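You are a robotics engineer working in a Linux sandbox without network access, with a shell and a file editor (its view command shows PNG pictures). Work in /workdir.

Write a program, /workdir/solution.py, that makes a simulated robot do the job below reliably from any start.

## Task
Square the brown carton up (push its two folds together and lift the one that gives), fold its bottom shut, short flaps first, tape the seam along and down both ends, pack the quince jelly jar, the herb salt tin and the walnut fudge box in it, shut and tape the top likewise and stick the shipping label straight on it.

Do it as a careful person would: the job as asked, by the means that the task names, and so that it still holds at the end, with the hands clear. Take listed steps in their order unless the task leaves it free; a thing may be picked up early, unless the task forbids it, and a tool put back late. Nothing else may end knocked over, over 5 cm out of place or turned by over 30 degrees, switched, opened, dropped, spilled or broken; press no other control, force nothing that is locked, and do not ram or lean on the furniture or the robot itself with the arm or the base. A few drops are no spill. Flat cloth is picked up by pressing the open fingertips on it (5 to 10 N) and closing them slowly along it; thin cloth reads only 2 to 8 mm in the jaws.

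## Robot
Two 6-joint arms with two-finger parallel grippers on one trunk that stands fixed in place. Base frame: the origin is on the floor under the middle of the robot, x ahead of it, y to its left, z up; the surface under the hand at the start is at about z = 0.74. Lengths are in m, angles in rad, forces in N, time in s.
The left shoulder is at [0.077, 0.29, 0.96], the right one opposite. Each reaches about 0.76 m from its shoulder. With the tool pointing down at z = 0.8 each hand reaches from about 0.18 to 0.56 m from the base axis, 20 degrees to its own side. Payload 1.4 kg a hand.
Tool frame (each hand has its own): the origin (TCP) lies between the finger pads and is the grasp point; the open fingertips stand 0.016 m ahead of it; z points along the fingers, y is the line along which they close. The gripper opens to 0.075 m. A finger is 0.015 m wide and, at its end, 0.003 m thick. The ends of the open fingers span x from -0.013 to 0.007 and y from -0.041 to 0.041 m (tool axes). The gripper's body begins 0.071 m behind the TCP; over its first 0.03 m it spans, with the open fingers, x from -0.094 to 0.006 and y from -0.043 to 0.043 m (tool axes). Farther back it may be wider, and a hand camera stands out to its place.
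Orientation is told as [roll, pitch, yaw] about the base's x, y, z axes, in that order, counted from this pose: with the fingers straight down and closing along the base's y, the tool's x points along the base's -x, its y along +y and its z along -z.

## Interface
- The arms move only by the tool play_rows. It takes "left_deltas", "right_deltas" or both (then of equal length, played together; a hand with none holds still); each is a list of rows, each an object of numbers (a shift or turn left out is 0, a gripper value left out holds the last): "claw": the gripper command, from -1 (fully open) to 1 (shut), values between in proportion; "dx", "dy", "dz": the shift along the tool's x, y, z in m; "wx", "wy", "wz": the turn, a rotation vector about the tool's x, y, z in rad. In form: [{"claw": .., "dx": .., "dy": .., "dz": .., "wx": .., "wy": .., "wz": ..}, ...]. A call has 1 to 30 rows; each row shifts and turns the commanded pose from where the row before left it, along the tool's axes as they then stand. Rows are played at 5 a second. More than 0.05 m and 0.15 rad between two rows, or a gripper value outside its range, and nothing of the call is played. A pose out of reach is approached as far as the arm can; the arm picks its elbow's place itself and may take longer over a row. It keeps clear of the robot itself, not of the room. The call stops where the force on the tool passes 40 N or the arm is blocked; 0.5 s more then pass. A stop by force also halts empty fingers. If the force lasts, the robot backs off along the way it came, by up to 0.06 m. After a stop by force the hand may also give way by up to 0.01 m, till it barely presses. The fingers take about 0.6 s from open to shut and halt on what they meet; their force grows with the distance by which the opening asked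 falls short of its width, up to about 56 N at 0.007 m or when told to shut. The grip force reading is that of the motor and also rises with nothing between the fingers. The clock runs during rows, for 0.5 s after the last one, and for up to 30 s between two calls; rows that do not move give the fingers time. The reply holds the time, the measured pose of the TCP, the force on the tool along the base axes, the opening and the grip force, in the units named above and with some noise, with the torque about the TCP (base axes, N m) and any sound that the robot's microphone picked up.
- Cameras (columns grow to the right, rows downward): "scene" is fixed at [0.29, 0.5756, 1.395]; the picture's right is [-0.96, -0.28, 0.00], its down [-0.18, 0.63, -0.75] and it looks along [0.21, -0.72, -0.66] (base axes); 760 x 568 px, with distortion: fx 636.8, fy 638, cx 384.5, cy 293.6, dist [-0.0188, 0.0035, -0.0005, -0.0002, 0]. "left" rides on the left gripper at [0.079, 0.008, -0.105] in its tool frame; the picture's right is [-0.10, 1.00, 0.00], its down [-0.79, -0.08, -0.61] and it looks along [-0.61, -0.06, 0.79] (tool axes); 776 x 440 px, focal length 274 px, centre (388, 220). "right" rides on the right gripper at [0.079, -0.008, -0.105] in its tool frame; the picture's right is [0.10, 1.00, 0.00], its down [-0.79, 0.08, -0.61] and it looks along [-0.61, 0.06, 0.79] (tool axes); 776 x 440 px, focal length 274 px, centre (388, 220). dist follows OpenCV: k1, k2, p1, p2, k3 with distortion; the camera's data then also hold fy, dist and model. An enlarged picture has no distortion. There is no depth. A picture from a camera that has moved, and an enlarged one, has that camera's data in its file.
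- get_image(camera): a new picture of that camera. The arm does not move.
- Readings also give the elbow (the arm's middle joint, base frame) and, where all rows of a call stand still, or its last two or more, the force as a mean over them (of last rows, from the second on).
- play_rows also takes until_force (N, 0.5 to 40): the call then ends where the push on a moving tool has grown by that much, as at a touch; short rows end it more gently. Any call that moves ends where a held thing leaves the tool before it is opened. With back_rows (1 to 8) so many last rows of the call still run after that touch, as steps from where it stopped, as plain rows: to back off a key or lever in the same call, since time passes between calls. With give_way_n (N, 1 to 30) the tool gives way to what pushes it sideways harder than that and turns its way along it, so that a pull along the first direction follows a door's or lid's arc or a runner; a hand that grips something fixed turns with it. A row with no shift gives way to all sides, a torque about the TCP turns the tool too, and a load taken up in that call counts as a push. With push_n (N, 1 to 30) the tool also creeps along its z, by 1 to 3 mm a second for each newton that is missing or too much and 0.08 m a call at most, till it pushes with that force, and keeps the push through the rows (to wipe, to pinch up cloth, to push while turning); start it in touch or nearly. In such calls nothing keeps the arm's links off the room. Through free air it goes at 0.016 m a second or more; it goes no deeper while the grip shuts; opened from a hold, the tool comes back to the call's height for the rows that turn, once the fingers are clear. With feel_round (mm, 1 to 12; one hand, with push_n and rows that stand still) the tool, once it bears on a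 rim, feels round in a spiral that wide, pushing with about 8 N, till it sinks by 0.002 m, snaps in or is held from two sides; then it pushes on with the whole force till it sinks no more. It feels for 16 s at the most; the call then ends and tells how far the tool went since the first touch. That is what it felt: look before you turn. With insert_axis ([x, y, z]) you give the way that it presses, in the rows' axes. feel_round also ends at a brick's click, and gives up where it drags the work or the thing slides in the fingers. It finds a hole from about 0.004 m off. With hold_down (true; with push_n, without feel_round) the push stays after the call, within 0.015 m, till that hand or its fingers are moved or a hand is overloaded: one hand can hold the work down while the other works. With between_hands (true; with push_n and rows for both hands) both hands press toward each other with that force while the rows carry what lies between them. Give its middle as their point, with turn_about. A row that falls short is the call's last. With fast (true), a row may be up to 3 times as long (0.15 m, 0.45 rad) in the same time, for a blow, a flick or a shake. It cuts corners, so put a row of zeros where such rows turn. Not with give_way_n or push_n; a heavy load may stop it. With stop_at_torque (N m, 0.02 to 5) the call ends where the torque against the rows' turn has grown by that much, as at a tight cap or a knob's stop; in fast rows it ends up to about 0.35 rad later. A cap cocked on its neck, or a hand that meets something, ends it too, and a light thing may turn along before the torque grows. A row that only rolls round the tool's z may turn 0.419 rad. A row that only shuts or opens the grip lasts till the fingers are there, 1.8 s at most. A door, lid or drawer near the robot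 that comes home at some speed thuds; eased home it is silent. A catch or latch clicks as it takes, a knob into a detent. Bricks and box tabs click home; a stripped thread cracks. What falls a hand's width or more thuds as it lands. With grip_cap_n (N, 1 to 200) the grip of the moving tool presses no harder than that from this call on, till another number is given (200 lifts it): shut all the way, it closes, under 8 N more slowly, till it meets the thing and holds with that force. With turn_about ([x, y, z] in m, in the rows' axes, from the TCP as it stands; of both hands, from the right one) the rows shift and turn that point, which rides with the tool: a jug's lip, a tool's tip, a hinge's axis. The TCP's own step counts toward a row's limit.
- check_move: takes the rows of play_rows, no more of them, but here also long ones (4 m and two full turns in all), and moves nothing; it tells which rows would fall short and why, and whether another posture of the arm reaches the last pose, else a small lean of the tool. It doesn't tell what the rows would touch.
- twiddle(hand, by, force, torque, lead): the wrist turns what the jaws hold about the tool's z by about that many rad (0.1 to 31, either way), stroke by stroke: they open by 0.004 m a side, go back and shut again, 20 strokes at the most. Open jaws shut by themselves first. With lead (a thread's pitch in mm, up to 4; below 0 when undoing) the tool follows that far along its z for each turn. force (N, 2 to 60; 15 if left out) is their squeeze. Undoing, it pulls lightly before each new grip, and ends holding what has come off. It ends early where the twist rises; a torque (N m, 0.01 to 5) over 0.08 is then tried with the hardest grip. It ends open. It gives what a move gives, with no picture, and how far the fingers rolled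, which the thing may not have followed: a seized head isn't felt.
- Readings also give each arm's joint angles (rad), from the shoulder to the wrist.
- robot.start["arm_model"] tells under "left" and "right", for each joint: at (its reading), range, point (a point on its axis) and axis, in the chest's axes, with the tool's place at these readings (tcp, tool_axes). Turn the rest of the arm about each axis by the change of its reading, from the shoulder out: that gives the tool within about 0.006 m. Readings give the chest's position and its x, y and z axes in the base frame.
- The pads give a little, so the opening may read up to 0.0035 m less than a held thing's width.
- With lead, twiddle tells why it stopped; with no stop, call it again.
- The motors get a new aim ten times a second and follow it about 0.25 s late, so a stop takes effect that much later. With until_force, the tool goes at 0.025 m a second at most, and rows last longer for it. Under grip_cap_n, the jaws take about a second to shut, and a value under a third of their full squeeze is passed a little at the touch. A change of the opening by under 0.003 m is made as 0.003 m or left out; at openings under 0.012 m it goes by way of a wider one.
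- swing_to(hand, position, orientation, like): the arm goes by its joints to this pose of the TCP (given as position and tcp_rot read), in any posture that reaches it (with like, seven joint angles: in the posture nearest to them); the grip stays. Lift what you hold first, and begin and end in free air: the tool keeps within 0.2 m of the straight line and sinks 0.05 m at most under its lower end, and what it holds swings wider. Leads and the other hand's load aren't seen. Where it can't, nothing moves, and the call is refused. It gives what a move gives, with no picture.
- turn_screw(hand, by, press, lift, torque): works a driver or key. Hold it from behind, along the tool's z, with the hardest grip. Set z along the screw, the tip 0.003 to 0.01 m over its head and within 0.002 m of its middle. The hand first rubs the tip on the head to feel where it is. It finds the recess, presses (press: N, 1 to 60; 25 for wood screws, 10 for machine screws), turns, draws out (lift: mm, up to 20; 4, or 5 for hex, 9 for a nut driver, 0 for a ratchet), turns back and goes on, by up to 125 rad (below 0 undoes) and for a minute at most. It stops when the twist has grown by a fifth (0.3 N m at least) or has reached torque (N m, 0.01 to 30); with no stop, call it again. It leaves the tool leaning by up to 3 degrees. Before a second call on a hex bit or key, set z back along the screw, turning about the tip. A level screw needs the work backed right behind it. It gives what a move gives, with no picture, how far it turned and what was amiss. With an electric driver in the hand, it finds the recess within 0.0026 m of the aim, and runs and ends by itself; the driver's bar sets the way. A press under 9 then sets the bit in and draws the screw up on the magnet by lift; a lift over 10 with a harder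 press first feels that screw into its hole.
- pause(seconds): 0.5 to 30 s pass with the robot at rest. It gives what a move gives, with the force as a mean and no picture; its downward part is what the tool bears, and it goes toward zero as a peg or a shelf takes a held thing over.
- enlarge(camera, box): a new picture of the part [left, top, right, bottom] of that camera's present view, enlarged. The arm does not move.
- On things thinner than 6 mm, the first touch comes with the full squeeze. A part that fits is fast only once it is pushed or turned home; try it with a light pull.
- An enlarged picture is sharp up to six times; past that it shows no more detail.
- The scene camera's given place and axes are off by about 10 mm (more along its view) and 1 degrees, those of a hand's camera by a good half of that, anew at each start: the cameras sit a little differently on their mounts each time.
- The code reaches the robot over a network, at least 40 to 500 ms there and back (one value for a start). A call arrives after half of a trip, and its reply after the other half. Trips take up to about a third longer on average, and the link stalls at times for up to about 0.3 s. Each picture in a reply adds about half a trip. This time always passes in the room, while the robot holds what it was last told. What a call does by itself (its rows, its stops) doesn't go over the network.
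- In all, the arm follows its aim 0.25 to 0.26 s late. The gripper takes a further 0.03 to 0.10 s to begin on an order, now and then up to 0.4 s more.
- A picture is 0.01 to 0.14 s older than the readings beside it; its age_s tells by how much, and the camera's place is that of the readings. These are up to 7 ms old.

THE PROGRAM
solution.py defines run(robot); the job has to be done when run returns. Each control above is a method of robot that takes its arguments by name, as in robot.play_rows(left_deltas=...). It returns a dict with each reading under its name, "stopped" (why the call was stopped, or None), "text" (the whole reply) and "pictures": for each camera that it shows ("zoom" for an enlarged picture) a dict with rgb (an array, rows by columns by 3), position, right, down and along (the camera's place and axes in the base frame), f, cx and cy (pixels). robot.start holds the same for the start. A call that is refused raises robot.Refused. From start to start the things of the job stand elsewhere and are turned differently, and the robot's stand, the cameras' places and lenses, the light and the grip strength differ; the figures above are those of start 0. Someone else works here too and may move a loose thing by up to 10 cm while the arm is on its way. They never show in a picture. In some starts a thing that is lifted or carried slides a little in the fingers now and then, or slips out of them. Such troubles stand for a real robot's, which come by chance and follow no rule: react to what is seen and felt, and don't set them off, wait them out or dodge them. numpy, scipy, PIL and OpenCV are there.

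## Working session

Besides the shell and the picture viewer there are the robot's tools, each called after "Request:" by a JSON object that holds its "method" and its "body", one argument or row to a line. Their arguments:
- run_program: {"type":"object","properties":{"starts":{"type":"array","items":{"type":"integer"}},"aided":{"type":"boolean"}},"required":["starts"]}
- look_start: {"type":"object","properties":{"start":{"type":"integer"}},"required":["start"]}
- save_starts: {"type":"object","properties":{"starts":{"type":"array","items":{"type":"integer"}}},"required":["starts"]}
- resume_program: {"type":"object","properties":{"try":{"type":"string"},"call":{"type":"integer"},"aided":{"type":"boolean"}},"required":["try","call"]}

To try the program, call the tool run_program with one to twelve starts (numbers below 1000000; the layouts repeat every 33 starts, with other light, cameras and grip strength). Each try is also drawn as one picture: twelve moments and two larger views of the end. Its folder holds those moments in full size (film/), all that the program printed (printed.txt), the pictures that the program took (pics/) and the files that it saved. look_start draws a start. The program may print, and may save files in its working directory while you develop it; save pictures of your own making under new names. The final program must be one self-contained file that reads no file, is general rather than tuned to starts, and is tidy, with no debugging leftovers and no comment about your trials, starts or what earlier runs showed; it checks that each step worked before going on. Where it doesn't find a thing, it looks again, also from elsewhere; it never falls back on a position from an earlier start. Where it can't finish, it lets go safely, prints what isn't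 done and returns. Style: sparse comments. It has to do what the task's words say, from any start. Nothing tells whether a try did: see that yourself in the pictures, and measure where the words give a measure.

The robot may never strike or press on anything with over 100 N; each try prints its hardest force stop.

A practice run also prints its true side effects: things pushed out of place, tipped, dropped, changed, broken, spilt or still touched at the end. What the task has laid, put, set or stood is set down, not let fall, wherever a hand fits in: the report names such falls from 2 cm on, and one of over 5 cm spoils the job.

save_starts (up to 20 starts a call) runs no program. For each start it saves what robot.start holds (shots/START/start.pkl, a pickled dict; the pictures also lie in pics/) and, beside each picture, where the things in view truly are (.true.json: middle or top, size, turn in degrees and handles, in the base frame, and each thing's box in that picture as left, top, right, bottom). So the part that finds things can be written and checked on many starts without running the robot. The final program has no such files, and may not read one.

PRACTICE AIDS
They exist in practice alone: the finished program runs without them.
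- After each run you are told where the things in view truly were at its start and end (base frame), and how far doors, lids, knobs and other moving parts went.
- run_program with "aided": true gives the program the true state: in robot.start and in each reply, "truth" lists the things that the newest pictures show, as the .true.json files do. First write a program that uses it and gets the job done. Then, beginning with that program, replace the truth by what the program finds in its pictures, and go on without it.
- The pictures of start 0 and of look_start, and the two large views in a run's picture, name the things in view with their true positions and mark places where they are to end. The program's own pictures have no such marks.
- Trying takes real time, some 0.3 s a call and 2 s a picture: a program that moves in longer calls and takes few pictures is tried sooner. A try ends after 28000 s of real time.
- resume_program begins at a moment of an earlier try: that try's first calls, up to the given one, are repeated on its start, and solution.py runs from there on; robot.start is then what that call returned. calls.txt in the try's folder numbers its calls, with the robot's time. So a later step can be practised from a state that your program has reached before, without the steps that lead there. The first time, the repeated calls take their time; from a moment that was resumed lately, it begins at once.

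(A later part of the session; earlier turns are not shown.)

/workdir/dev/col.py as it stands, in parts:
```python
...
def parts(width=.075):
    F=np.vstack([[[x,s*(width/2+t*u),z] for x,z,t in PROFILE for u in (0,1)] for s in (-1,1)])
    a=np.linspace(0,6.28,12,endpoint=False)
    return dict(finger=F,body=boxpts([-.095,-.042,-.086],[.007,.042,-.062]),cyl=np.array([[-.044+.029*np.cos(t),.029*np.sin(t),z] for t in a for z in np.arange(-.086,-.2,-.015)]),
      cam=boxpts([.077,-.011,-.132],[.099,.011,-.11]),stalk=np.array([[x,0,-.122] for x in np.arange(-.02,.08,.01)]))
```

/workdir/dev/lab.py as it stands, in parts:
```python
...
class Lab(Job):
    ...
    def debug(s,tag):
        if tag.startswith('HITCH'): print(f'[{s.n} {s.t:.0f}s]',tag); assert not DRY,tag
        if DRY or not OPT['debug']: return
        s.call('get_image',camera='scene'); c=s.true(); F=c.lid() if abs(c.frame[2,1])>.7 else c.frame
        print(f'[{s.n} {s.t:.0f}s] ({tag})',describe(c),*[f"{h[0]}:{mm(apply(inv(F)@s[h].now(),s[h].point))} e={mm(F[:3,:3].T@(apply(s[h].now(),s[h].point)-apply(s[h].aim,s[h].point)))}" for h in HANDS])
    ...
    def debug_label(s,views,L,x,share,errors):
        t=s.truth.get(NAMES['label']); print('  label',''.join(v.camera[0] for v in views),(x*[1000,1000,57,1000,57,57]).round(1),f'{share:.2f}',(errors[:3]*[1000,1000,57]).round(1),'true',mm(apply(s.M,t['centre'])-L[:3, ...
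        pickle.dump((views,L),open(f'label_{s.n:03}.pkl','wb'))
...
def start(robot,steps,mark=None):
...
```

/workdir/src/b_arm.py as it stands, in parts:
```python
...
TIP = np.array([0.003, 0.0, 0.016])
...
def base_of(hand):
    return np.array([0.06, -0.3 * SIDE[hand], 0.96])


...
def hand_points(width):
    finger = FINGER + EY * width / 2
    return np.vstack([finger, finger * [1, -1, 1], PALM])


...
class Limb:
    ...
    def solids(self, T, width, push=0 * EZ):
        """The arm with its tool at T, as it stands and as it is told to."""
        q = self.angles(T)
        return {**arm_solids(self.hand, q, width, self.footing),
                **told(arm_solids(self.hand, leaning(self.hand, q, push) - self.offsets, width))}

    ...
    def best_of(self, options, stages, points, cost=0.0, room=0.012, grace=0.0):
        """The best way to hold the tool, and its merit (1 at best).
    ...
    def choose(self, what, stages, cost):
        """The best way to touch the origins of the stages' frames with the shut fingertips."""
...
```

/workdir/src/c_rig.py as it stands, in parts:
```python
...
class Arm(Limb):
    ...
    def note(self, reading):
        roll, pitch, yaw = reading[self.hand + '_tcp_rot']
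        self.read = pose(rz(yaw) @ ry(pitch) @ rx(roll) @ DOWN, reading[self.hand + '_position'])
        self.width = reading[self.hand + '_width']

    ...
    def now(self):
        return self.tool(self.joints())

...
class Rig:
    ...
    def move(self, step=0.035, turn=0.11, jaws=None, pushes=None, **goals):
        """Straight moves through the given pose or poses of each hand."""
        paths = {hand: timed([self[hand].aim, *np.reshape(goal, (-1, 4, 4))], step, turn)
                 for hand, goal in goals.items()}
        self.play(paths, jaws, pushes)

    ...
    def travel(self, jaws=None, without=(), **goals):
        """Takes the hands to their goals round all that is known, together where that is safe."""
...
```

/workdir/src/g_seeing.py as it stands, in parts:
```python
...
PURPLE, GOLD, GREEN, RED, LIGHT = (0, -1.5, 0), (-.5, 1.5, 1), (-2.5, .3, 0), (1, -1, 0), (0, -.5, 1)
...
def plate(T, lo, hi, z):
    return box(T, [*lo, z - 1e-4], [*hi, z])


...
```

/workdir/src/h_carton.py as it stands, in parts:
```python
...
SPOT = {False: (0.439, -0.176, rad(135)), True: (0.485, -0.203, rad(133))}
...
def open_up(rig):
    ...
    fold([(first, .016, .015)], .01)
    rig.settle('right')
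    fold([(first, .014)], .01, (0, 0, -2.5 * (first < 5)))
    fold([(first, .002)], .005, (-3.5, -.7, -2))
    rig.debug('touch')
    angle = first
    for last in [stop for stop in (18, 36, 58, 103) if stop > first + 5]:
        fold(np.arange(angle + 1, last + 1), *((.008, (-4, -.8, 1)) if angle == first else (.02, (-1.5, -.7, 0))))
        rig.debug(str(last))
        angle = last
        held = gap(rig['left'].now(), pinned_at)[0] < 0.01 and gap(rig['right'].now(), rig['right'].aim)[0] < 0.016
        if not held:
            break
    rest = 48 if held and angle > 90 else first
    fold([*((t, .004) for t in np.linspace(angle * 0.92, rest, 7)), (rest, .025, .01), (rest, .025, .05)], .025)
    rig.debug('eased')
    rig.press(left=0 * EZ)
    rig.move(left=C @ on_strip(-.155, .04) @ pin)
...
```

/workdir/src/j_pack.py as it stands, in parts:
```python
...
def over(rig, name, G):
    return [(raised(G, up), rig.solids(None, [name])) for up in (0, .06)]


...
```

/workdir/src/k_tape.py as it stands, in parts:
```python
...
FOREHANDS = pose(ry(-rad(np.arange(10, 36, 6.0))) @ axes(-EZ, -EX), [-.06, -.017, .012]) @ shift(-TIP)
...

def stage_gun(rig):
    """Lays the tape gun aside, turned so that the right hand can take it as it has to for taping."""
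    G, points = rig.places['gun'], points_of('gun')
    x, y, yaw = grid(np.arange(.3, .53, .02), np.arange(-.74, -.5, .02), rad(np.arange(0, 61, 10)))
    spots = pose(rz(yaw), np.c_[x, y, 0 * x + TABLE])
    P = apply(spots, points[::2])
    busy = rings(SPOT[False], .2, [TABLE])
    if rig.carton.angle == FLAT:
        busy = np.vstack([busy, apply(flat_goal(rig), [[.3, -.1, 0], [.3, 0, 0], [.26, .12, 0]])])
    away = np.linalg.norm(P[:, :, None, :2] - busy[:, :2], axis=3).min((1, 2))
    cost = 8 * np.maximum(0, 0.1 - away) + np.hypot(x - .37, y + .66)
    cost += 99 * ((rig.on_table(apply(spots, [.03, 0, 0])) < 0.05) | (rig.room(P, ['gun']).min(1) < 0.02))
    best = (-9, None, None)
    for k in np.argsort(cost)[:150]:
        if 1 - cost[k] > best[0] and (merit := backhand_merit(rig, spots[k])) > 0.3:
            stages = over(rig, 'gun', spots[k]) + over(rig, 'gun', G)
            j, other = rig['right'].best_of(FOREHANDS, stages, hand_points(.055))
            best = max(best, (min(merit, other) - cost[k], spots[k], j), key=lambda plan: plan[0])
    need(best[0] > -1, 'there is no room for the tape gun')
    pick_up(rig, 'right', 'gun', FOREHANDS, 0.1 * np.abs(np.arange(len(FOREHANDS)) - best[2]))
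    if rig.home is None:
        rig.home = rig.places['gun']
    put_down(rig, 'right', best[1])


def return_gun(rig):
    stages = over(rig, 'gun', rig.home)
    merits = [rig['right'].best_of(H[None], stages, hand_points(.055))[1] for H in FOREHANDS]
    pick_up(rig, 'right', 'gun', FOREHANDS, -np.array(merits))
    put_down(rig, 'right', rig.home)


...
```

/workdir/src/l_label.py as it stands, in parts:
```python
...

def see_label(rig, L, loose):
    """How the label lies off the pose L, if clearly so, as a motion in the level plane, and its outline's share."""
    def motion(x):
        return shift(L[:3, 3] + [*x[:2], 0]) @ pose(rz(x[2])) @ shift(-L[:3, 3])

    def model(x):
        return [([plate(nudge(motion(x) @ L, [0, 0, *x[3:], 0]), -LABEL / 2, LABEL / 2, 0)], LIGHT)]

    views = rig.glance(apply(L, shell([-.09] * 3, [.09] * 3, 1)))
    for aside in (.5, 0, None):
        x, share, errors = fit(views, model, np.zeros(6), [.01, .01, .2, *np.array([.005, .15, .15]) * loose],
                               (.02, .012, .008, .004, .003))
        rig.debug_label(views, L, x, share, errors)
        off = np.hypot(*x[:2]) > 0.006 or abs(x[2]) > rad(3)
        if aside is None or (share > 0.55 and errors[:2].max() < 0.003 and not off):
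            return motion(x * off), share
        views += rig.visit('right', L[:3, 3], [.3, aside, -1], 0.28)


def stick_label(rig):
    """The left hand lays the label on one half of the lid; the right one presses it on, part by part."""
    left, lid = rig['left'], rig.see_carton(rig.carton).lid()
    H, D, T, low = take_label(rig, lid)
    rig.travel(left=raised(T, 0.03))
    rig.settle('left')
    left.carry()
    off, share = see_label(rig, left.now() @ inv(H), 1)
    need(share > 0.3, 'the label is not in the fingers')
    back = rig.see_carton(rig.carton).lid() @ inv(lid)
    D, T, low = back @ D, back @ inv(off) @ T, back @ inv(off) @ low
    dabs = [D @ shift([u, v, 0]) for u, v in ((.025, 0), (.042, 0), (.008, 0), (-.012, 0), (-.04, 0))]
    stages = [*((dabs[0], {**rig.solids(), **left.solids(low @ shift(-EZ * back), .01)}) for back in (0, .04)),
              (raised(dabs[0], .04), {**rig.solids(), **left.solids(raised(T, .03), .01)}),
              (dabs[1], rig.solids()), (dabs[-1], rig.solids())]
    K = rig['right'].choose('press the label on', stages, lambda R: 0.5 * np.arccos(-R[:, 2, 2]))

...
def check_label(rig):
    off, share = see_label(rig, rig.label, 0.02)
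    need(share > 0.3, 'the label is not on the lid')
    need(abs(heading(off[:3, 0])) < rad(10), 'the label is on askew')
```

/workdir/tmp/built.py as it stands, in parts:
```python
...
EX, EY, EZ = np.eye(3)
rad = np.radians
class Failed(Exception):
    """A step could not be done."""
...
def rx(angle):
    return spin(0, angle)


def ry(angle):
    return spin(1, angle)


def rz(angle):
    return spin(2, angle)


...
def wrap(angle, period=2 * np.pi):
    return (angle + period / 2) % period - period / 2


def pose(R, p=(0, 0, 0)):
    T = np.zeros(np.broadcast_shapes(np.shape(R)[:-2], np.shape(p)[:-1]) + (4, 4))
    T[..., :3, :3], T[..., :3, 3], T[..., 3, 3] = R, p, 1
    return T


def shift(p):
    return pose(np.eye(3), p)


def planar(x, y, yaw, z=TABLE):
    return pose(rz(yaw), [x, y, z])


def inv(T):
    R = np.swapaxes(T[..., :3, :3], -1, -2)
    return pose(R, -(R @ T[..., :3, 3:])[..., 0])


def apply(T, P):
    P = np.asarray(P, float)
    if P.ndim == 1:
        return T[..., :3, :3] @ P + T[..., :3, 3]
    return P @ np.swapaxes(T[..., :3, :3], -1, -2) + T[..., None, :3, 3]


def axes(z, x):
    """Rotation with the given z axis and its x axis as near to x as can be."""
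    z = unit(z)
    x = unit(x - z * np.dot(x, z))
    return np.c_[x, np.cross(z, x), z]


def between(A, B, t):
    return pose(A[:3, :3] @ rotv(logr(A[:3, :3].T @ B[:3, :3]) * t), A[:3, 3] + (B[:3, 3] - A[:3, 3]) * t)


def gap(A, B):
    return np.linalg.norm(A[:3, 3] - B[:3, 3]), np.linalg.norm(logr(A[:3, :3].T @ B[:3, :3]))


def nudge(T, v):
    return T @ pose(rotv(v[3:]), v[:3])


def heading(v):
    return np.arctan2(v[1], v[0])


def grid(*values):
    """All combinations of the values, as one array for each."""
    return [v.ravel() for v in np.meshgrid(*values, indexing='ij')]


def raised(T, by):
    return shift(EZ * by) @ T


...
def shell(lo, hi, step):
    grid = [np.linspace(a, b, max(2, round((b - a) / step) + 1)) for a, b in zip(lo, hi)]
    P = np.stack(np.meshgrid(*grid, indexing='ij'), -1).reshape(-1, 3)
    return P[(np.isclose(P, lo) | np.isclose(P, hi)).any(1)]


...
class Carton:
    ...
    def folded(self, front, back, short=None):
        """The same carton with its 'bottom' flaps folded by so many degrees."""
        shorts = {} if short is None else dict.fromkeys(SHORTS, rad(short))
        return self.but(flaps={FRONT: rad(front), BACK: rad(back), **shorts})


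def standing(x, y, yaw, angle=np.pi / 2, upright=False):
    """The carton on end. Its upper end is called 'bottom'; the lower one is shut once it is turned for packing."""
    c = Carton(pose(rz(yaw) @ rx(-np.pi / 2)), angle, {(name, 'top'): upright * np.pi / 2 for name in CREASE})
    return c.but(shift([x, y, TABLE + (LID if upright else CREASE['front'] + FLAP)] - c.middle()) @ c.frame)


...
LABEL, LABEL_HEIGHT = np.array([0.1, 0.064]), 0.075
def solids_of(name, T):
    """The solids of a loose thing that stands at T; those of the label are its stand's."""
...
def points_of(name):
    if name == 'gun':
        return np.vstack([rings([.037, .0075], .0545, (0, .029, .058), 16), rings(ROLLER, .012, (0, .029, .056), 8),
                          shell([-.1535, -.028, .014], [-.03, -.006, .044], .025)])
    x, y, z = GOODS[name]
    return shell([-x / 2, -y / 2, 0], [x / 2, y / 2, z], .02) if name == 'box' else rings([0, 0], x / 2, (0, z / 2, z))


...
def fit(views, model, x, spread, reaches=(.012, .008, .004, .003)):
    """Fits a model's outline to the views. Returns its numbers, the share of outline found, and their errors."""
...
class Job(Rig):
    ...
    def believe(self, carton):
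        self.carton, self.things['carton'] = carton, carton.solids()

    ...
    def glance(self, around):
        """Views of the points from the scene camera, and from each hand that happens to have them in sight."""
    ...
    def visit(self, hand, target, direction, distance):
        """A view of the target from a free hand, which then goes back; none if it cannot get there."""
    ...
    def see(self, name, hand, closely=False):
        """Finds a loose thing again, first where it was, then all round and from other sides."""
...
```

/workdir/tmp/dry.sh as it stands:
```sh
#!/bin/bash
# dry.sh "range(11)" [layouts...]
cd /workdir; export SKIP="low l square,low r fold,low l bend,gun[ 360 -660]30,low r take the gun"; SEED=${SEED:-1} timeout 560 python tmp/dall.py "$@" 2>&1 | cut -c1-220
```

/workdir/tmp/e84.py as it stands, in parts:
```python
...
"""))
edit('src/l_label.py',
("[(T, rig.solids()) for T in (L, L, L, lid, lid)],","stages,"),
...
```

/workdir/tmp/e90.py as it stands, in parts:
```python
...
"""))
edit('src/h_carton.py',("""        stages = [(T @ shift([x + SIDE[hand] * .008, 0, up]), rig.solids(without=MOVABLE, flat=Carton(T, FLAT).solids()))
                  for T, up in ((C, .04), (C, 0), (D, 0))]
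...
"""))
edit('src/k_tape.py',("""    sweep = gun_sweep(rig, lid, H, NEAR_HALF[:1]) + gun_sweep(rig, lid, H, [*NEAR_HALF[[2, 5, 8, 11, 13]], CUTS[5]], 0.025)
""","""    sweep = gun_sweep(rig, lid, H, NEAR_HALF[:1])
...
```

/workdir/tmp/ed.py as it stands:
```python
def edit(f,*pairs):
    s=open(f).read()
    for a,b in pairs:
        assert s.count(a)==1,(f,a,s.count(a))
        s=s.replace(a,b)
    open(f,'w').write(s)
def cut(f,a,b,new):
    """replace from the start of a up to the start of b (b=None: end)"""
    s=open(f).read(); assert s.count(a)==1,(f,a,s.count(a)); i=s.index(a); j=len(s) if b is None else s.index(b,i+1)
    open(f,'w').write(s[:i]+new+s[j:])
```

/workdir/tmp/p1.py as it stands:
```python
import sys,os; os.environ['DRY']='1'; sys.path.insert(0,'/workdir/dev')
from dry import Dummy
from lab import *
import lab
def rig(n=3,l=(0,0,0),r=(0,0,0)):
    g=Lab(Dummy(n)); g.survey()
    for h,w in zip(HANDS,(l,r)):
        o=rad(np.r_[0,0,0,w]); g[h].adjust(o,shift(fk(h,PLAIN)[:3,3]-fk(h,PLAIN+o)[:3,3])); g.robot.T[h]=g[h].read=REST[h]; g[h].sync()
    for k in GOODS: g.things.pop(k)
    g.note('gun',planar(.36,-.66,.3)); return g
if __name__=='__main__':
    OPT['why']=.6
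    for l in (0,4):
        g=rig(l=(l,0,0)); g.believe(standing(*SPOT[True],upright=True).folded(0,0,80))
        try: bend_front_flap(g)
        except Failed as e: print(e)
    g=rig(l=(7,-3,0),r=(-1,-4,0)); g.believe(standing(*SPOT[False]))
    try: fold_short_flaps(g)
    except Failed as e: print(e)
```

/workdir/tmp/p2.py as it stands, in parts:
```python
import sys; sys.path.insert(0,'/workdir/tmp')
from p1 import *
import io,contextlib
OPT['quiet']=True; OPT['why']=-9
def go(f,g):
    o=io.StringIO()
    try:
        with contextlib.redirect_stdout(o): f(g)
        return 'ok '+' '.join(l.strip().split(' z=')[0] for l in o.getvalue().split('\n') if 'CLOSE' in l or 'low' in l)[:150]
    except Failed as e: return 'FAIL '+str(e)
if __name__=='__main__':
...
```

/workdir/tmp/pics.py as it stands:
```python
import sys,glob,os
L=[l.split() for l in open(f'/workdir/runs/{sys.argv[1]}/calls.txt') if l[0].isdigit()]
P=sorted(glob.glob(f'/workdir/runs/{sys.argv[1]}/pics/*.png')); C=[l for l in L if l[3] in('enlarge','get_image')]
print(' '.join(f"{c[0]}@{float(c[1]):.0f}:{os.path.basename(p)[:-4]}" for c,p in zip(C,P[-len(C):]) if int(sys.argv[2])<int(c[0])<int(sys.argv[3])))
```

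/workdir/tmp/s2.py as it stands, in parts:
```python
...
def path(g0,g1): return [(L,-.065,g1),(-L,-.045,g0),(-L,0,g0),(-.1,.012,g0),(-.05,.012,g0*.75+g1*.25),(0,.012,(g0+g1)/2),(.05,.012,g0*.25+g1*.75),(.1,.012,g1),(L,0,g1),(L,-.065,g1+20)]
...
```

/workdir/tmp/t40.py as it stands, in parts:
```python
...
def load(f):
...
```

View /workdir/tmp/m.png

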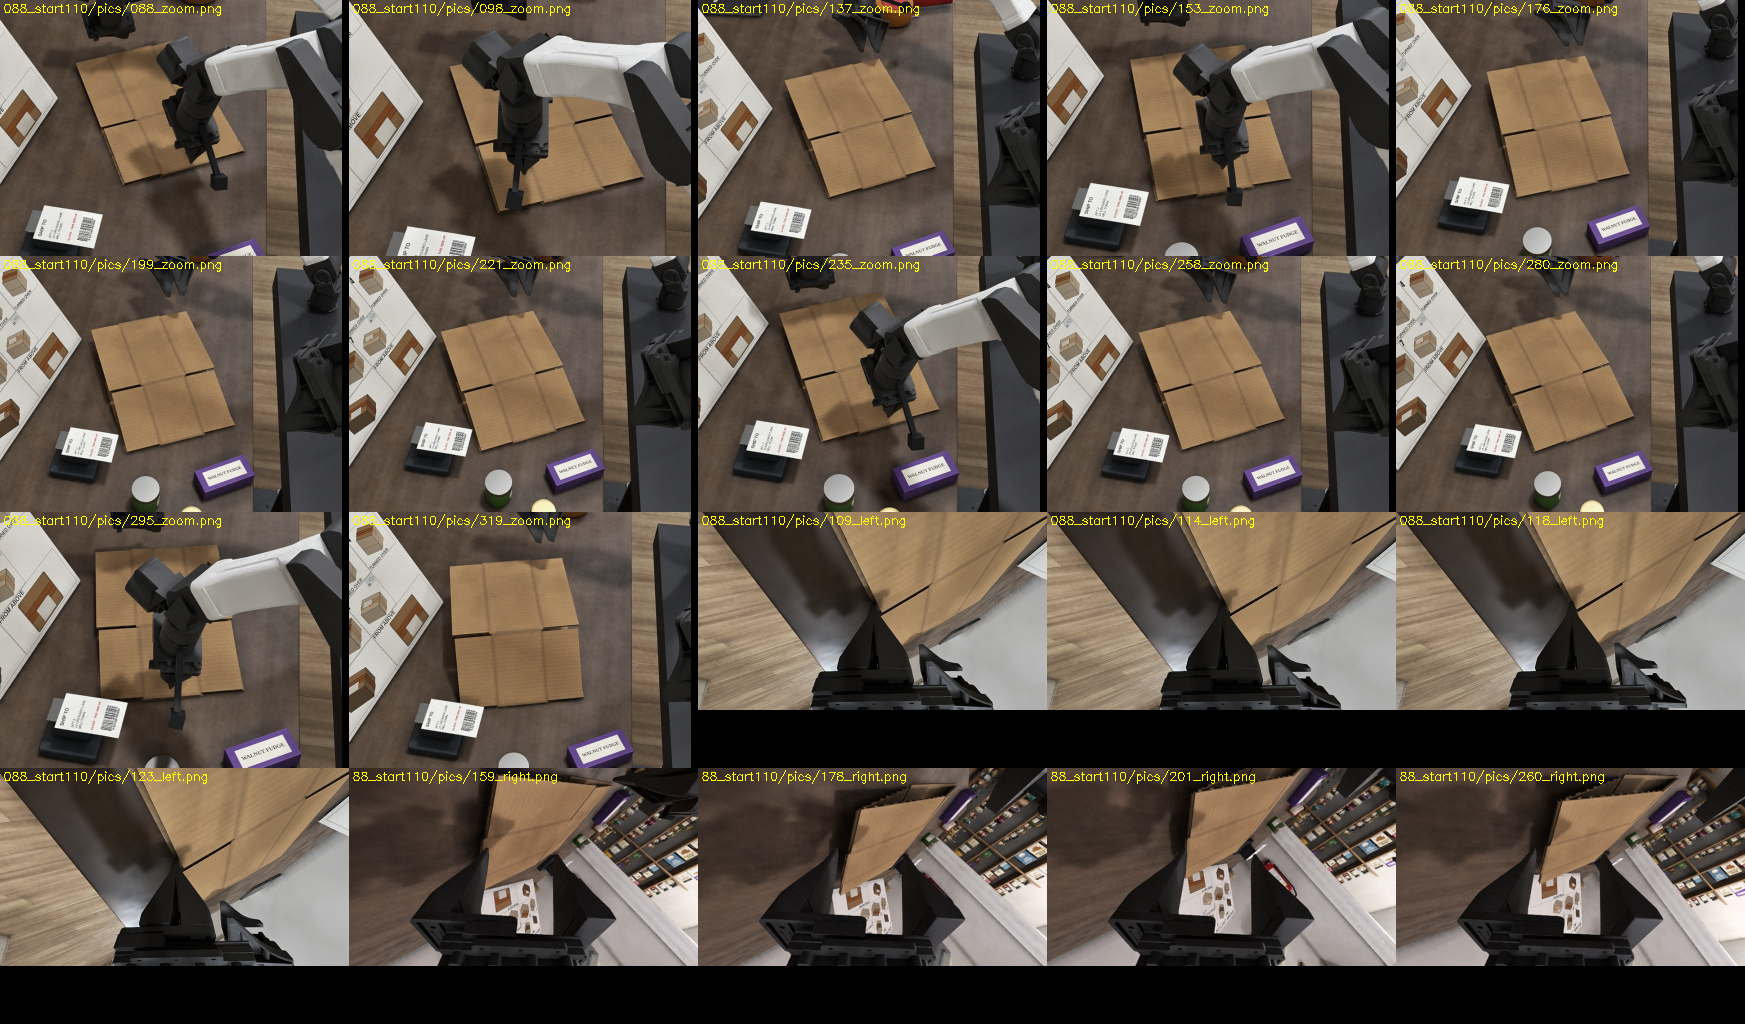

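```bash
cd /workdir; cat > tmp/p3.py <<'EOF'
import sys; sys.path.insert(0,'/workdir/tmp')
from p2 import *
g=rig(); g.believe(standing(*SPOT[False]).folded(45,45,88))
def fam(pitches,ways,alongs,tilts=(0,)):
    p,w,a,t=grid(pitches,ways,alongs,tilts)
    return pose(rx(rad(t))@ry(-rad(p))@rz(rad(w))@axes(-EZ,-EX),np.c_[a,0*a-.017,0*a+.012])@shift(-TIP)
F={'old':FOREHANDS,'ext':fam(range(-10,51,10),(0,180),(-.05,-.08,-.11)),'tilt':fam(range(-10,51,10),(0,180),(-.05,-.08),(-15,0,15))}
for yaw in (-60,-20,20,60,100,140,180):
    print('yaw',yaw)
    for y in (-.5,-.56,-.62,-.68,-.74,-.8):
        row=''
        for name,H in F.items():
            for x in (.3,.36,.42,.48,.54,.6):
                G=planar(x,y,rad(yaw)); m=g['right'].best_of(H,over(g,'gun',G),hand_points(.055))[1]
                row+='#' if m>.5 else '+' if m>.1 else '.'
            row+='   '
        print(y,row) if 0 else print(f'{y:6}',row)
EOF
python tmp/p3.py | paste - - - - - - - | expand -t 1 | head -0; python tmp/p3.py | pr -4 -t -w 140
```

```text
yaw -60				     -0.8 ###...   ######   #####+     -0.68 ......   ##....   ##++..	  -0.56 ......	 ###...	  ###...
  -0.5 ######	######	 ######	   yaw 20			       -0.74 ......   ......   +++...	  -0.62 ......	 ##....	  ##....
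 -0.56 ######	######	 ######	     -0.5 ######   ######   ######    	-0.8 ......   ......   ......	  -0.68 ......	 #.....	  #.....
 -0.62 ######	######	 ######	    -0.56 ######   ######   ######    yaw 100				  -0.74 ......	 ......	  ......
 -0.68 ######	######	 ######	    -0.62 #####.   ######   ######    	-0.5 ......   ###+..   ###++.	   -0.8 ......	 ......	  ......
 -0.74 #####.	######	 ######	    -0.68 ###...   ####..   ####++     -0.56 ......   ###...   ###+..	 yaw 180
  -0.8 ####..	######	 ######	    -0.74 +.....   +.....   ++++..     -0.62 ......   ##....   ##+...	   -0.5 ......	 ####..	  ####..
yaw -20				     -0.8 ......   ......   ++....     -0.68 ......   #.....   #+....	  -0.56 ......	 ###...	  ###+..
  -0.5 ######	######	 ######	   yaw 60			       -0.74 ......   ......   ......	  -0.62 ......	 ##+...	  ##+...
 -0.56 ######	######	 ######	     -0.5 ####..   ####..   ####++    	-0.8 ......   ......   ......	  -0.68 ......	 ##....	  ##+...
 -0.62 ######	######	 ######	    -0.56 +##+..   ####..   ####+.    yaw 140				  -0.74 ......	 +.....	  ++....
 -0.68 ######	######	 ######	    -0.62 .++...   ###...   ###+..    	-0.5 ......   ###+..   ###+..	   -0.8 ......	 +.....	  +.....
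 -0.74 #####.	######	 ######
```

```bash
cd /workdir; grep -H "  label " runs/08[57]_*/log.txt | sed 's/runs.//; s/.log.txt: *label//' | cut -c1-150; python tmp/pics.py 088_start107 625 700
```

```text
085_start33 sl [-0.1 -3.5 -4.9 -4.4 -7.3  1.5] 0.89 [1.4 1.3 2.7] true [-2 -3 -9] 3.7 28
085_start33 slr [-0.1 -2.9 -5.6 -4.4 -7.6  1.3] 0.82 [1.  1.  1.9] true [-2 -3 -9] 3.7 28
085_start33 slrr [ 1.4 -2.9 -1.2 -6.7 -7.4  7.4] 0.86 [0.7 0.7 1.3] true [-2 -4 -9] 3.7 28
085_start33 slr [ 2.2 -2.5 -0.2  0.   0.  -0. ] 0.52 [0.7 0.7 1.1] true [ 1 -3  1] -0.1 0
085_start33 slrr [ 2.1 -2.6 -0.1  0.   0.  -0. ] 0.64 [0.5 0.5 0.9] true [ 1 -3  1] -0.1 0
085_start37 sl [ -2.4  -8.4 -14.    2.7   5.   -4.7] 0.65 [1.6 1.9 2.9] true [ 3 -1 -4] -4.4 23
085_start37 slr [ 6.1 -0.6 -3.5 -7.3  8.1  0.7] 0.68 [0.9 0.8 1.4] true [ 4 -1 -4] -3.4 23
085_start37 slrr [ 4.9 -2.1 -1.9 -3.9  3.3  6.3] 0.60 [0.7 0.6 1. ] true [ 4  0 -3] -3.4 23
085_start37 slr [ 4.2 -6.7 -1.7  0.   0.   0. ] 0.61 [0.7 0.7 1.1] true [ 4 -5  1] -1.6 0
085_start37 slrr [ 5.9 -4.9 -1.9  0.   0.   0. ] 0.58 [0.6 0.6 1. ] true [ 4 -5  1] -1.6 0
085_start37 slrrr [ 6.5 -4.3 -1.6  0.   0.  -0. ] 0.66 [0.5 0.5 0.9] true [ 4 -5  1] -1.6 0
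085_start39 sl [ 3.6 -0.4 -1.3  3.7 -4.6 -9.3] 0.40 [2.3 3.9 4.9] true [ 0  5 -7] -1.9 23
085_start39 slr [-0.5  4.3  0.1 -1.8  3.6  4.1] 0.60 [0.9 0.9 1.3] true [ 0  4 -5] -1.9 23
085_start39 slr [ 0.3  0.1 -0.2  0.  -0.  -0. ] 0.55 [0.7 0.7 1.1] true [0 1 1] -0.1 0
085_start39 slrr [ 0.4  0.7 -0.7  0.  -0.  -0. ] 0.65 [0.6 0.6 0.9] true [0 1 1] -0.1 0
085_start40 sl [ 2.5  6.4 -0.  -6.6 -6.3  7.4] 0.64 [1.6 1.9 2.6] true [-4  0 -3] 5.1 27
085_start40 slr [ 1.9  3.2 -0.  -3.9 -5.9  3.3] 0.71 [1.2 1.1 2. ] true [-3  0 -3] 5.1 27
085_start40 slr [-3.  -0.3  0.9  0.   0.  -0. ] 0.56 [0.7 0.7 1.3] true [-1  0  1] 1.0 0
085_start42 sl [ 8.3 -2.3 -2.5  1.3 -0.1  9.7] 0.57 [3.5 1.7 2. ] true [ 9 -1 -5] -4.3 25
085_start42 slr [ 9.6 -2.4 -2.6  0.1  0.5  8.5] 0.69 [1.8 0.9 1.4] true [10 -1 -2] -4.3 25
085_start42 slrr [11.1 -1.7 -2.2 -1.5  0.9  7.3] 0.71 [1.2 0.7 1.1] true [12 -1  1] -4.3 25
085_start42 slr [-2.4 -0.1 -0.3  0.   0.   0. ] 0.55 [0.7 0.7 1.1] true [-4  0  1] -1.0 0
085_start45 sl [ 4.5 -4.  -1.  -1.6  6.4  5.4] 0.67 [1.9 1.7 2.5] true [ 5  0 -6] -3.8 27
085_start45 slr [ 6.1 -2.7 -1.1 -2.8  6.2  3.9] 0.71 [1.  0.7 1.3] true [ 5 -1 -4] -3.8 27
085_start45 slrr [ 6.1 -3.2 -0.3 -2.5  6.7  6.5] 0.74 [0.7 0.6 1. ] true [ 5 -2 -2] -3.8 27
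085_start45 slr [-1.6  0.9 -0.4 -0.   0.   0. ] 0.59 [0.7 0.7 1.2] true [-1  2  1] -0.1 0
085_start50 sl [-0.3 -3.9 -6.5 -0.9  5.7  1.4] 0.64 [1.2 1.9 2.7] true [ 0  1 -5] -3.4 23
085_start50 slr [ 0.4 -3.2 -2.2 -2.2  6.9  6.3] 0.67 [0.7 1.3 1.6] true [ 0  0 -5] -3.4 23
085_start50 slr [-1.3 -3.  -1.3  0.   0.  -0. ] 0.55 [0.7 0.7 1.2] true [-1 -3  1] -1.4 0
087_start41 sl [ 1.8  1.5 -4.6 -2.5 -7.   1.2] 0.89 [1.2 1.2 2.3] true [ 1  3 -7] 3.8 28
087_start41 slr [-0.9  2.5 -3.4 -1.4 -6.2  1.6] 0.74 [1.1 1.1 2. ] true [ 0  3 -8] 3.8 28
087_start41 slrr [-0.2  2.8 -2.4 -1.6 -6.2  1.8] 0.66 [0.9 0.9 1.7] true [  0   3 -10] 3.8 28
087_start41 slr [ 2.8  0.8  0.1 -0.  -0.  -0. ] 0.50 [0.6 0.6 1. ] true [3 2 1] 0.4 0
087_start41 slrr [ 2.6  0.9  0.2 -0.   0.  -0. ] 0.56 [0.6 0.6 0.9] true [3 2 1] 0.4 0
087_start43 sl [-1.2 -1.1 -2.6  0.7  1.9  2.7] 0.58 [1.6 1.3 2.6] true [ 2  2 -6] -3.8 24
087_start43 slr [ 0.3 -4.  -1.8  0.   0.  -0. ] 0.65 [0.6 0.6 1.1] true [ 1 -4  1] -1.7 0
087_start52 sl [-3.7 -3.6 -8.1  2.7  3.  -1.8] 0.87 [1.1 1.4 2.3] true [-2  1 -5] -5.5 27
087_start52 slr [-0.3  0.3 -2.3 -2.   5.9  6.8] 0.73 [0.9 0.7 1.2] true [-2  1 -4] -5.5 27
087_start52 slr [-1.1 -1.1 -0.3  0.   0.  -0. ] 0.48 [0.8 0.8 1.3] true [-1 -1  1] -0.5 0
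087_start52 slrr [-0.9 -0.6 -0.3 -0.   0.  -0. ] 0.56 [0.7 0.6 1.1] true [-1 -1  1] -0.5 0
087_start53 sl [ 5.3  0.7 -0.5  1.6  0.2 -4.8] 0.43 [2.4 4.1 4.8] true [ 1  2 -6] -5.7 28
087_start53 slr [ 2.6  1.  -1.4 -4.2  5.8  5.5] 0.56 [0.9 0.9 1.4] true [ 0  2 -7] -5.7 28
087_start53 slr [ 1.  -1.7 -1.4 -0.   0.  -0. ] 0.61 [0.7 0.7 1. ] true [ 0 -4  1] -1.1 0
087_start56 sl [ 2.8  0.9  3.2  0.7  3.2 -2.5] 0.51 [2.6 3.6 5.2] true [-1  2 -7] -4.2 28
087_start56 slr [-5.   2.3 -2.4  3.2  5.9 -4.6] 0.55 [1.  1.1 1.6] true [-1  1 -5] -4.2 28
087_start56 slrr [ 0.5 -1.1  0.7 -5.2  5.2  5.1] 0.67 [0.7 0.7 1.1] true [ 0  0 -3] -4.2 28
087_start56 slr [-2.5 -0.8  0.5  0.  -0.  -0. ] 0.53 [0.7 0.7 1. ] true [-2  0  1] 0.2 0
087_start56 slrr [-2.5 -0.3  0.6  0.  -0.  -0. ] 0.63 [0.6 0.6 0.9] true [-2  0  1] 0.2 0
087_start59 sl [-0.9 -3.4 -3.2 -1.1  4.2  1.6] 0.71 [1.2 1.6 2.6] true [-1  2 -7] -3.1 23
087_start59 slr [ 1.7  0.9 -1.3 -6.9  7.4  8.5] 0.75 [0.8 0.9 1.4] true [-1  1 -7] -3.1 23
087_start59 slr [-0.6 -2.6 -1.4 -0.   0.   0. ] 0.55 [0.7 0.7 1.1] true [-1 -2  1] -1.6 0
087_start61 sl [ 1.8 -4.6 -0.2 -0.2 -0.1  6.9] 0.72 [1.8 2.7 2.6] true [ 4 -7 -5] -2.9 26
087_start61 slr [ 6.4 -8.5 -2.7 -0.   0.  -0. ] 0.59 [0.7 0.8 1.1] true [ 6 -7  1] -1.9 0
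087_start61 slrr [ 6.1 -8.2 -2.3  0.   0.  -0. ] 0.63 [0.6 0.6 1. ] true [ 6 -7  1] -1.9 0
087_start61 slrrr [ 6.1 -8.1 -2.4  0.   0.  -0. ] 0.71 [0.5 0.5 0.8] true [ 6 -7  1] -1.9 0
087_start62 sl [-6.7  1.4 -3.9 -0.4  3.2  3.8] 0.52 [2.4 1.2 2.7] true [ 0  2 -2] -5.9 26
087_start62 slr [ 1.1  1.4 -3.4 -3.9  1.3 -0. ] 0.50 [1.1 0.8 1.5] true [ 0  2 -2] -5.9 28
087_start62 slrr [ 0.7  0.7 -1.4 -4.7  5.2  2.1] 0.50 [0.8 0.7 1.1] true [-1  1 -1] -5.9 28
087_start62 slr [-1.3  1.7 -2.   0.   0.   0. ] 0.60 [0.7 0.7 1.1] true [-1  1  1] -1.6 0
087_start63 sl [-2.3  1.1 -5.4  1.1  4.6 -2.9] 0.79 [1.2 1.3 1.8] true [ 0  4 -9] -4.9 28
087_start63 slr [-1.1 -0.5 -5.2  0.6  4.4 -2.9] 0.72 [1.  1.1 1.5] true [ -1   4 -11] -4.9 28
087_start63 slrr [-2.   0.8 -3.8  0.3  6.2 -1.8] 0.66 [0.8 0.9 1.3] true [ -2   4 -13] -4.9 28
087_start63 slr [ 3.5 -1.2  3.  -0.   0.   0. ] 0.56 [0.7 0.7 1.1] true [ 3 -2  1] 2.4 0
087_start63 slrr [ 3.2 -0.7  3.4 -0.   0.  -0. ] 0.67 [0.6 0.6 0.9] true [ 3 -2  1] 2.4 0
087_start63 slrrr [ 2.9 -0.7  3.7  0.   0.  -0. ] 0.70 [0.5 0.5 0.8] true [ 3 -2  1] 2.4 0
087_start64 sl [ 0.3 -6.2 -6.4  0.2  5.1  1.3] 0.68 [1.1 1.6 2.4] true [ 2 -1 -5] -4.3 23
087_start64 slr [ 3.6 -2.1 -1.3 -4.1  5.9  3.2] 0.56 [0.9 0.9 1.4] true [ 3  0 -5] -4.3 23
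087_start64 slr [ 1.3 -3.8 -3.  -0.   0.  -0. ] 0.60 [0.6 0.7 1.1] true [ 2 -2  1] -2.1 0
087_start64 slrr [ 1.9 -3.4 -2.8 -0.   0.  -0. ] 0.65 [0.5 0.5 1. ] true [ 2 -2  1] -2.1 0
087_start65 sl [-6.4  7.3  0.4  0.7  6.4  8.6] 0.65 [1.3 1.8 2.3] true [-4  4 -7] -3.0 23
087_start65 slr [-4.3  2.2 -0.1 -5.   6.6  8.6] 0.72 [0.7 0.7 1.1] true [-5  3 -7] -3.0 23
087_start65 slr [-5.  -0.2 -0.6 -0.  -0.  -0. ] 0.58 [0.7 0.7 1. ] true [-5  0  1] -0.5 0
635@1052:689_zoom 636@1052:690_left 638@1056:692_right 641@1063:695_right 643@1066:697_zoom 644@1067:698_left 674@1122:729_zoom 675@1122:730_left 676@1122:731_right 678@1126:733_right 681@1133:736_right 684@1141:739_right 693@1154:749_right
```

```bash
cd /workdir; cat > tmp/t42.py <<'EOF'
import sys,glob,re; sys.path.insert(0,'/workdir/dev')
from lab import *
def est(views,L,n,loose,kap):
    def motion(x): return shift(L[:3,3]+[*x[:2],0])@pose(rz(x[2]))@shift(-L[:3,3])
    def model(x):
        T=nudge(motion(x)@L,[0,0,*x[3:6],0])@shift(-EX*LABEL[0]/2); parts=[]
        for k in range(n):
            parts.append(plate(T,[-1e-3*(k>0),-LABEL[1]/2],[LABEL[0]/n,LABEL[1]/2],0)); T=T@pose(ry(x[6]/max(n-1,1)),EX*LABEL[0]/n)
        return [(parts,LIGHT)]
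    return fit(views,model,np.r_[np.zeros(6),kap],[.01,.01,.2,*loose,.2],(.02,.012,.008,.004,.003))
for run in sorted(glob.glob('runs/08[57]_*')):
    fs=sorted(glob.glob(run+'/label_*.pkl'))
    if not fs: continue
    ls=[l for l in open(run+'/log.txt') if l.startswith('  label')]; fin=float(ls[-1].split()[-2])
    n0=int(fs[0][-7:-4]); fs=[f for f in fs if int(f[-7:-4])<n0+15]
    for f in fs[:2]:
        views,L=pickle.load(open(f,'rb')); o=f'{run[-2:]} {len(views)} final {fin:5.1f}'
        for n,loose,kap in eval(sys.argv[1]):
            x,s,e=est(views,L,n,loose,kap); o+=f' | {np.round(x*[1000,1000,57,1000,57,57,57]).astype(int)} {s:.2f} {e[2]*57:.1f}'
        print(o)
EOF
python tmp/t42.py "[(3,(.005,.15,.15),.25),(4,(.004,.06,.06),.25)]"
```

```text
33 2 final  -0.1 | [ 1 -4 -1 -2 -7  1 12] 0.89 1.9 | [ 1 -4  0 -2 -5  0 14] 0.93 1.6
33 3 final  -0.1 | [ 1 -4 -1 -2 -7  0 13] 0.93 1.5 | [ 1 -4  0 -2 -5  0 14] 0.95 1.3
37 2 final  -1.6 | [ 1 -7 -2  1  7  3 13] 0.66 2.0 | [-1 -8 -2  1  1  1 15] 0.49 2.0
37 3 final  -1.6 | [ 6 -1 -4 -6  8 -2 17] 0.66 1.3 | [ 4 -3 -2  1  0  0 13] 0.55 1.4
39 2 final  -0.1 | [-2  5  0  2  6  1 13] 0.68 2.1 | [-1  4 -2  1  3  1 15] 0.67 2.2
39 3 final  -0.1 | [ 1  2  0  1  6  0 16] 0.74 1.2 | [ 1  2  0  1  4  0 15] 0.72 1.2
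40 2 final   1.0 | [ 0  3  1 -1 -6  1 13] 0.68 2.2 | [ 0  4  3  0 -4  0 16] 0.57 2.6
40 3 final   1.0 | [ 2  4 -1 -1 -4 -3 13] 0.61 1.9 | [ 1  3  0  0 -2 -1  9] 0.62 1.8
42 2 final  -1.0 | [11 -3 -2  2  0  2 14] 0.60 1.8 | [12 -3 -3  0  0  1 16] 0.61 1.6
42 3 final  -1.0 | [12 -3 -3  0  1  0 15] 0.77 1.3 | [12 -3 -3  1  0  0 15] 0.73 1.3
45 2 final  -0.1 | [ 5 -4 -2  1  6 -1 14] 0.73 2.2 | [ 5 -4 -1  0  4 -1 12] 0.72 2.1
45 3 final  -0.1 | [ 6 -4 -2  0  6  0 12] 0.71 1.3 | [ 6 -3 -1 -1  3 -2 10] 0.74 1.3
50 2 final  -1.4 | [ 0 -3 -2  1  6  0 16] 0.63 2.7 | [ 0 -2  0 -1  2  0 14] 0.60 2.8
50 3 final  -1.4 | [ 0 -3 -2  1  7  1 15] 0.79 1.2 | [ 0 -3 -1  1  5  0 15] 0.80 1.2
41 2 final   0.4 | [ 3  1  0  0 -7  1 13] 0.95 1.6 | [ 3  0  1  0 -4  0 15] 0.88 1.6
41 3 final   0.4 | [ 3  0  0  0 -7  1 13] 0.67 1.6 | [ 2  0  1  0 -4  0 15] 0.66 1.7
43 2 final  -1.7 | [ 1 -2 -2  2  5  1 14] 0.63 1.9 | [ 2 -1 -2  1  3  0 15] 0.64 1.8
52 2 final  -0.5 | [-2 -2 -3  2  6  1 13] 0.74 2.0 | [-2 -1 -2  2  3  0 12] 0.75 2.1
52 3 final  -0.5 | [-1 -1 -2  1  6  2 10] 0.75 1.2 | [-1  0 -2  1  2 -1 11] 0.74 1.3
53 2 final  -1.1 | [ 3 -2  0 -3  6  0 15] 0.70 2.4 | [ 3  1 -3  0  3  1 17] 0.66 2.1
53 3 final  -1.1 | [ 4 -2 -2 -3  6  1 16] 0.75 1.4 | [ 4 -1 -2 -2  4  0 16] 0.69 1.3
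56 2 final   0.2 | [ 0  0  1  0  7 -1 14] 0.70 3.3 | [ 0 -1 -2 -1  4  0 14] 0.70 2.9
56 3 final   0.2 | [ 1 -2  0 -1  7  0 14] 0.79 1.3 | [ 1 -2 -1 -1  5  0 13] 0.73 1.3
59 2 final  -1.6 | [ 0 -3 -2  0  6 -1 16] 0.72 2.2 | [ 0 -2 -1 -1  3 -1 14] 0.71 2.3
59 3 final  -1.6 | [ 1  0 -1 -3  7  1 15] 0.77 1.2 | [ 1 -1 -1 -1  4  0 17] 0.80 1.2
61 2 final  -1.9 | [ 5 -8 -1  0  0  1 11] 0.73 2.0 | [ 5 -8 -1  1  0  0 13] 0.73 1.9
62 2 final  -1.6 | [-1  0 -3 -2  7  0 19] 0.61 1.7 | [-2  0 -3 -3  1 -1 19] 0.49 1.7
62 3 final  -1.6 | [ 2  2 -3 -6  7  0 19] 0.58 1.4 | [ 2  2 -2 -3  2 -1 19] 0.47 1.5
63 2 final   2.4 | [ 1  0 -1 -1  7  0 15] 0.74 1.5 | [ 1  0 -1 -2  2 -1 15] 0.73 1.6
63 3 final   2.4 | [ 1  0 -1  0  8 -1 16] 0.81 1.2 | [ 1  0 -1 -1  4 -1 15] 0.79 1.2
64 2 final  -2.1 | [ 2 -4 -3 -1  7  2 16] 0.65 2.2 | [ 1 -5 -1  1  1  0 12] 0.60 2.5
64 3 final  -2.1 | [ 4 -3 -3  0 -2 -2 13] 0.56 1.4 | [ 4 -3 -3  0  0 -1 11] 0.59 1.4
65 2 final  -0.5 | [-3  2  0  1  6  1 15] 0.65 1.8 | [-2  0 -1  0  3  0 17] 0.65 1.9
65 3 final  -0.5 | [-3  2  0 -1  6  3 11] 0.72 1.2 | [-3  2 -1  1  4  1 15] 0.66 1.4
```

```bash
cd /workdir; cat > tmp/e91.py <<'EOF'
import sys; sys.path.insert(0,'tmp')
from ed import *
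cut('src/l_label.py','def see_label(','def stick_label(','''def see_label(rig, L, held):
    """How the label lies off the pose L, if clearly so, as a motion in the level plane, and its outline's share."""
    def motion(x):
        return shift(L[:3, 3] + [*x[:2], 0]) @ pose(rz(x[2])) @ shift(-L[:3, 3])

    def model(x):
        third = LABEL[0] / 3
        T, droop = nudge(motion(x) @ L, [0, 0, *x[3:6], 0]) @ shift(-EX * LABEL[0] / 2), pose(ry(x[6]), EX * third)
        return [([plate(F, [-.001, -LABEL[1] / 2], [third, LABEL[1] / 2], 0)
                  for F in (T, T @ droop, T @ droop @ droop)], LIGHT)]

    views = rig.glance(apply(L, shell([-.09] * 3, [.09] * 3, 1)))
    spread = [.01, .01, .2, *np.array([.005, .15, .1, .06]) * (1 if held else 0.02)]
    for aside in (.5, 0, None):
        x, share, errors = fit(views, model, np.r_[np.zeros(6), 0.12 * held], spread, (.02, .012, .008, .004, .003))
        rig.debug_label(views, L, x[:6], share, errors)
        off = np.abs(x[:3]) > [0.007, 0.007, rad(4)]
        if aside is None or (share > 0.55 and errors[:2].max() < 0.003 and not off.any()):
            return motion(x[:3] * off), share
        views += rig.visit('right', L[:3, 3], [.3, aside, -1], 0.28)


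''')
edit('src/l_label.py',("inv(H), 1)\n","inv(H), True)\n"),("rig.label, 0.02)","rig.label, False)"))
edit('src/k_tape.py',('''def stage_gun(rig):
    """Lays the tape gun aside, turned so that the right hand can take it as it has to for taping."""
    G, points = rig.places['gun'], points_of('gun')
''','''def reach_gun(rig):
    """Where the tape gun cannot be gripped as it lies, a fingertip swings its handle round toward the arm."""
    arm, hub = rig['right'], shift([.037, .0075, 0])
    for _ in range(6):
        if arm.best_of(FOREHANDS, over(rig, 'gun', rig.places['gun']), hand_points(.055))[1] > 0.2:
            return rig.places['gun']
        G = rig.see('gun', 'right', closely=True)
        way = np.sign(wrap(heading(G[:3, 3] - base_of('right')) - heading(G[:3, 0])))
        guns = G @ hub @ pose(rz(way * rad([-12, 0, 18, 36]))) @ inv(hub)
        tips = guns @ shift([-.075, way * .012 - .017, .026])
        stages = [(T, rig.solids(gun=solids_of('gun', gun))) for T, gun in zip(tips[1:], guns[1:])]
        stages += [(raised(tips[0], up), rig.solids()) for up in (0, .05)]
        path = tips @ arm.choose('swing the tape gun round', stages, lambda R: 0.4 * np.arccos(-R[:, 2, 2]))
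        rig.travel(right=raised(path[0], 0.05), jaws={'right': 0})
        rig.move(right=path, step=0.012)
        rig.note('gun', guns[-1])
        rig.move(right=[between(path[-1], path[-2], 0.5), raised(path[-2], 0.06)], step=0.02)
        rig.see('gun', 'right', closely=True)
    raise Failed('the tape gun lies out of reach')


def stage_gun(rig):
    """Lays the tape gun aside, turned so that the right hand can take it as it has to for taping."""
    G, points = reach_gun(rig), points_of('gun')
'''),('''def return_gun(rig):
''','''def return_gun(rig):
    reach_gun(rig)
'''))
edit('src/h_carton.py',("""        rig.debug(str(last))
""","""        rig.debug(f"{last} {gap(rig['left'].now(), pinned_at)[0]:.4f} {gap(rig['right'].now(), rig['right'].aim)[0]:.4f}")
"""))
EOF
python tmp/e91.py; cat > tmp/p4.py <<'EOF'
import sys; sys.path.insert(0,'/workdir/tmp')
from p2 import *
for x,y,yaw in [(.479,-.617,59),(.5,-.66,70),(.4,-.7,90),(.36,-.62,140),(.45,-.6,180),(.45,-.6,-150),(.55,-.55,100),(.3,-.75,60),(.42,-.74,40),(.55,-.68,30)]:
    g=rig(); g.believe(standing(*SPOT[False]).folded(45,45,88)); g.note('gun',planar(x,y,rad(yaw))); t=time.time()
    r=go(reach_gun,g); G=g.places['gun']; print(x,y,yaw,r,mm(G[:2,3]),deg(heading(G[:3,0])).round(),round(time.time()-t),go(stage_gun,g))
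EOF
python tmp/p4.py
```

```text
0.479 -0.617 59 ok low r swing the tape gun round: m=0.42 [ 460 -603] 23.0 0 ok 
0.5 -0.66 70 ok low r swing the tape gun round: m=0.31 low r swing the tape gun round: m=0.41 [ 468 -629] -2.0 1 ok 
0.4 -0.7 90 ok low r swing the tape gun round: m=0.44 [ 360 -682] 18.0 1 ok 
0.36 -0.62 140 ok  [ 354 -576] -148.0 1 FAIL there is no room for the tape gun
0.45 -0.6 180 ok  [ 439 -580] -144.0 0 FAIL there is no room for the tape gun
0.45 -0.6 -150 ok  [ 430 -588] -114.0 0 ok 
0.55 -0.55 100 ok low r swing the tape gun round: m=0.37 low r swing the tape gun round: m=0.42 [ 507 -539] 28.0 1 ok 
0.3 -0.75 60 ok  [ 281 -736] 24.0 0 ok 
0.42 -0.74 40 ok low r swing the tape gun round: m=0.32 [ 407 -721] 4.0 0 ok 
0.55 -0.68 30 ok low r swing the tape gun round: m=0.28 [ 541 -659] -6.0 0 ok 
```

```bash
cd /workdir; cat > tmp/e92.py <<'EOF'
import sys; sys.path.insert(0,'tmp')
from ed import *
edit('src/k_tape.py',('''    arm, hub = rig['right'], shift([.037, .0075, 0])
    for _ in range(6):
        if arm.best_of(FOREHANDS, over(rig, 'gun', rig.places['gun']), hand_points(.055))[1] > 0.2:
            return rig.places['gun']
        G = rig.see('gun', 'right', closely=True)
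        way = np.sign(wrap(heading(G[:3, 3] - base_of('right')) - heading(G[:3, 0])))
        guns = G @ hub @ pose(rz(way * rad([-12, 0, 18, 36]))) @ inv(hub)
        tips = guns @ shift([-.075, way * .012 - .017, .026])
''','''    arm, hub = rig['right'], shift([.037, .0075, 0])
    for _ in range(6):
        G = rig.places['gun']
        askew = wrap(heading(G[:3, 3] - base_of('right')) - heading(G[:3, 0]))
        if askew < 1 and arm.best_of(FOREHANDS, over(rig, 'gun', G), hand_points(.055))[1] > 0.2:
            return G
        guns = G @ hub @ pose(rz(np.sign(askew) * rad([-12, 0, 18, 36]))) @ inv(hub)
        tips = guns @ shift([-.075, np.sign(askew) * .012 - .017, .026])
'''))
EOF
python tmp/e92.py; python tmp/p4.py; tmp/dry.sh "range(11)" 2 9 
cat > solution.py <<'EOF'
import sys; sys.path.insert(0,'/workdir/dev')
from lab import *
def run(robot): start(robot,range(11))
EOF
```

```text
0.479 -0.617 59 ok low r swing the tape gun round: m=0.42 CLOSE reach_gun 43 {'r:gun handle': -8} CLOSE reach_gun 45 {'r:gun handle': -4} [ 460 -603] 23.0 0 ok 
0.5 -0.66 70 ok low r swing the tape gun round: m=0.31 CLOSE reach_gun 43 {'r:gun handle': -7} CLOSE reach_gun 45 {'r:gun handle': -6} low r swing the tape gun round: [ 468 -629] -2.0 1 ok 
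0.4 -0.7 90 ok low r swing the tape gun round: m=0.44 CLOSE reach_gun 43 {'r:gun handle': -9} CLOSE reach_gun 45 {'r:gun handle': -2} [ 360 -682] 18.0 1 ok 
0.36 -0.62 140 ok CLOSE reach_gun 43 {'r:gun handle': -9} CLOSE reach_gun 45 {'r:gun handle': 2} [ 311 -568] -76.0 1 ok 
0.45 -0.6 180 ok CLOSE reach_gun 43 {'r:gun handle': -9} CLOSE reach_gun 45 {'r:gun handle': 0} [ 394 -575] -72.0 1 ok 
0.45 -0.6 -150 ok CLOSE reach_gun 43 {'r:gun handle': -9} CLOSE reach_gun 45 {'r:gun handle': 0} [ 407 -590] -78.0 1 ok 
0.55 -0.55 100 ok low r swing the tape gun round: m=0.37 CLOSE reach_gun 43 {'r:gun handle': -9} CLOSE reach_gun 45 {'r:gun handle': -4} low r swing the tape gun round: [ 507 -539] 28.0 1 ok 
0.3 -0.75 60 ok CLOSE reach_gun 43 {'r:gun handle': -10} CLOSE reach_gun 45 {'r:gun handle': -2} [ 281 -736] 24.0 0 ok 
0.42 -0.74 40 ok low r swing the tape gun round: m=0.32 CLOSE reach_gun 43 {'r:gun handle': -8} CLOSE reach_gun 45 {'r:gun handle': -6} [ 407 -721] 4.0 0 ok 
0.55 -0.68 30 ok low r swing the tape gun round: m=0.28 CLOSE reach_gun 43 {'r:gun handle': -7} CLOSE reach_gun 45 {'r:gun handle': -5} [ 541 -659] -6.0 0 ok 
2 (20s,740s): off [-4 -1] [-1 -1]; box[330 100]; jar[310 -20]; tin[310 -20]
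9 (18s,749s): off [-5  1] [ 0 -1]; gun[ 360 -660]20; box[370 -20]; jar[370 -20]; tin[370 -20]
```

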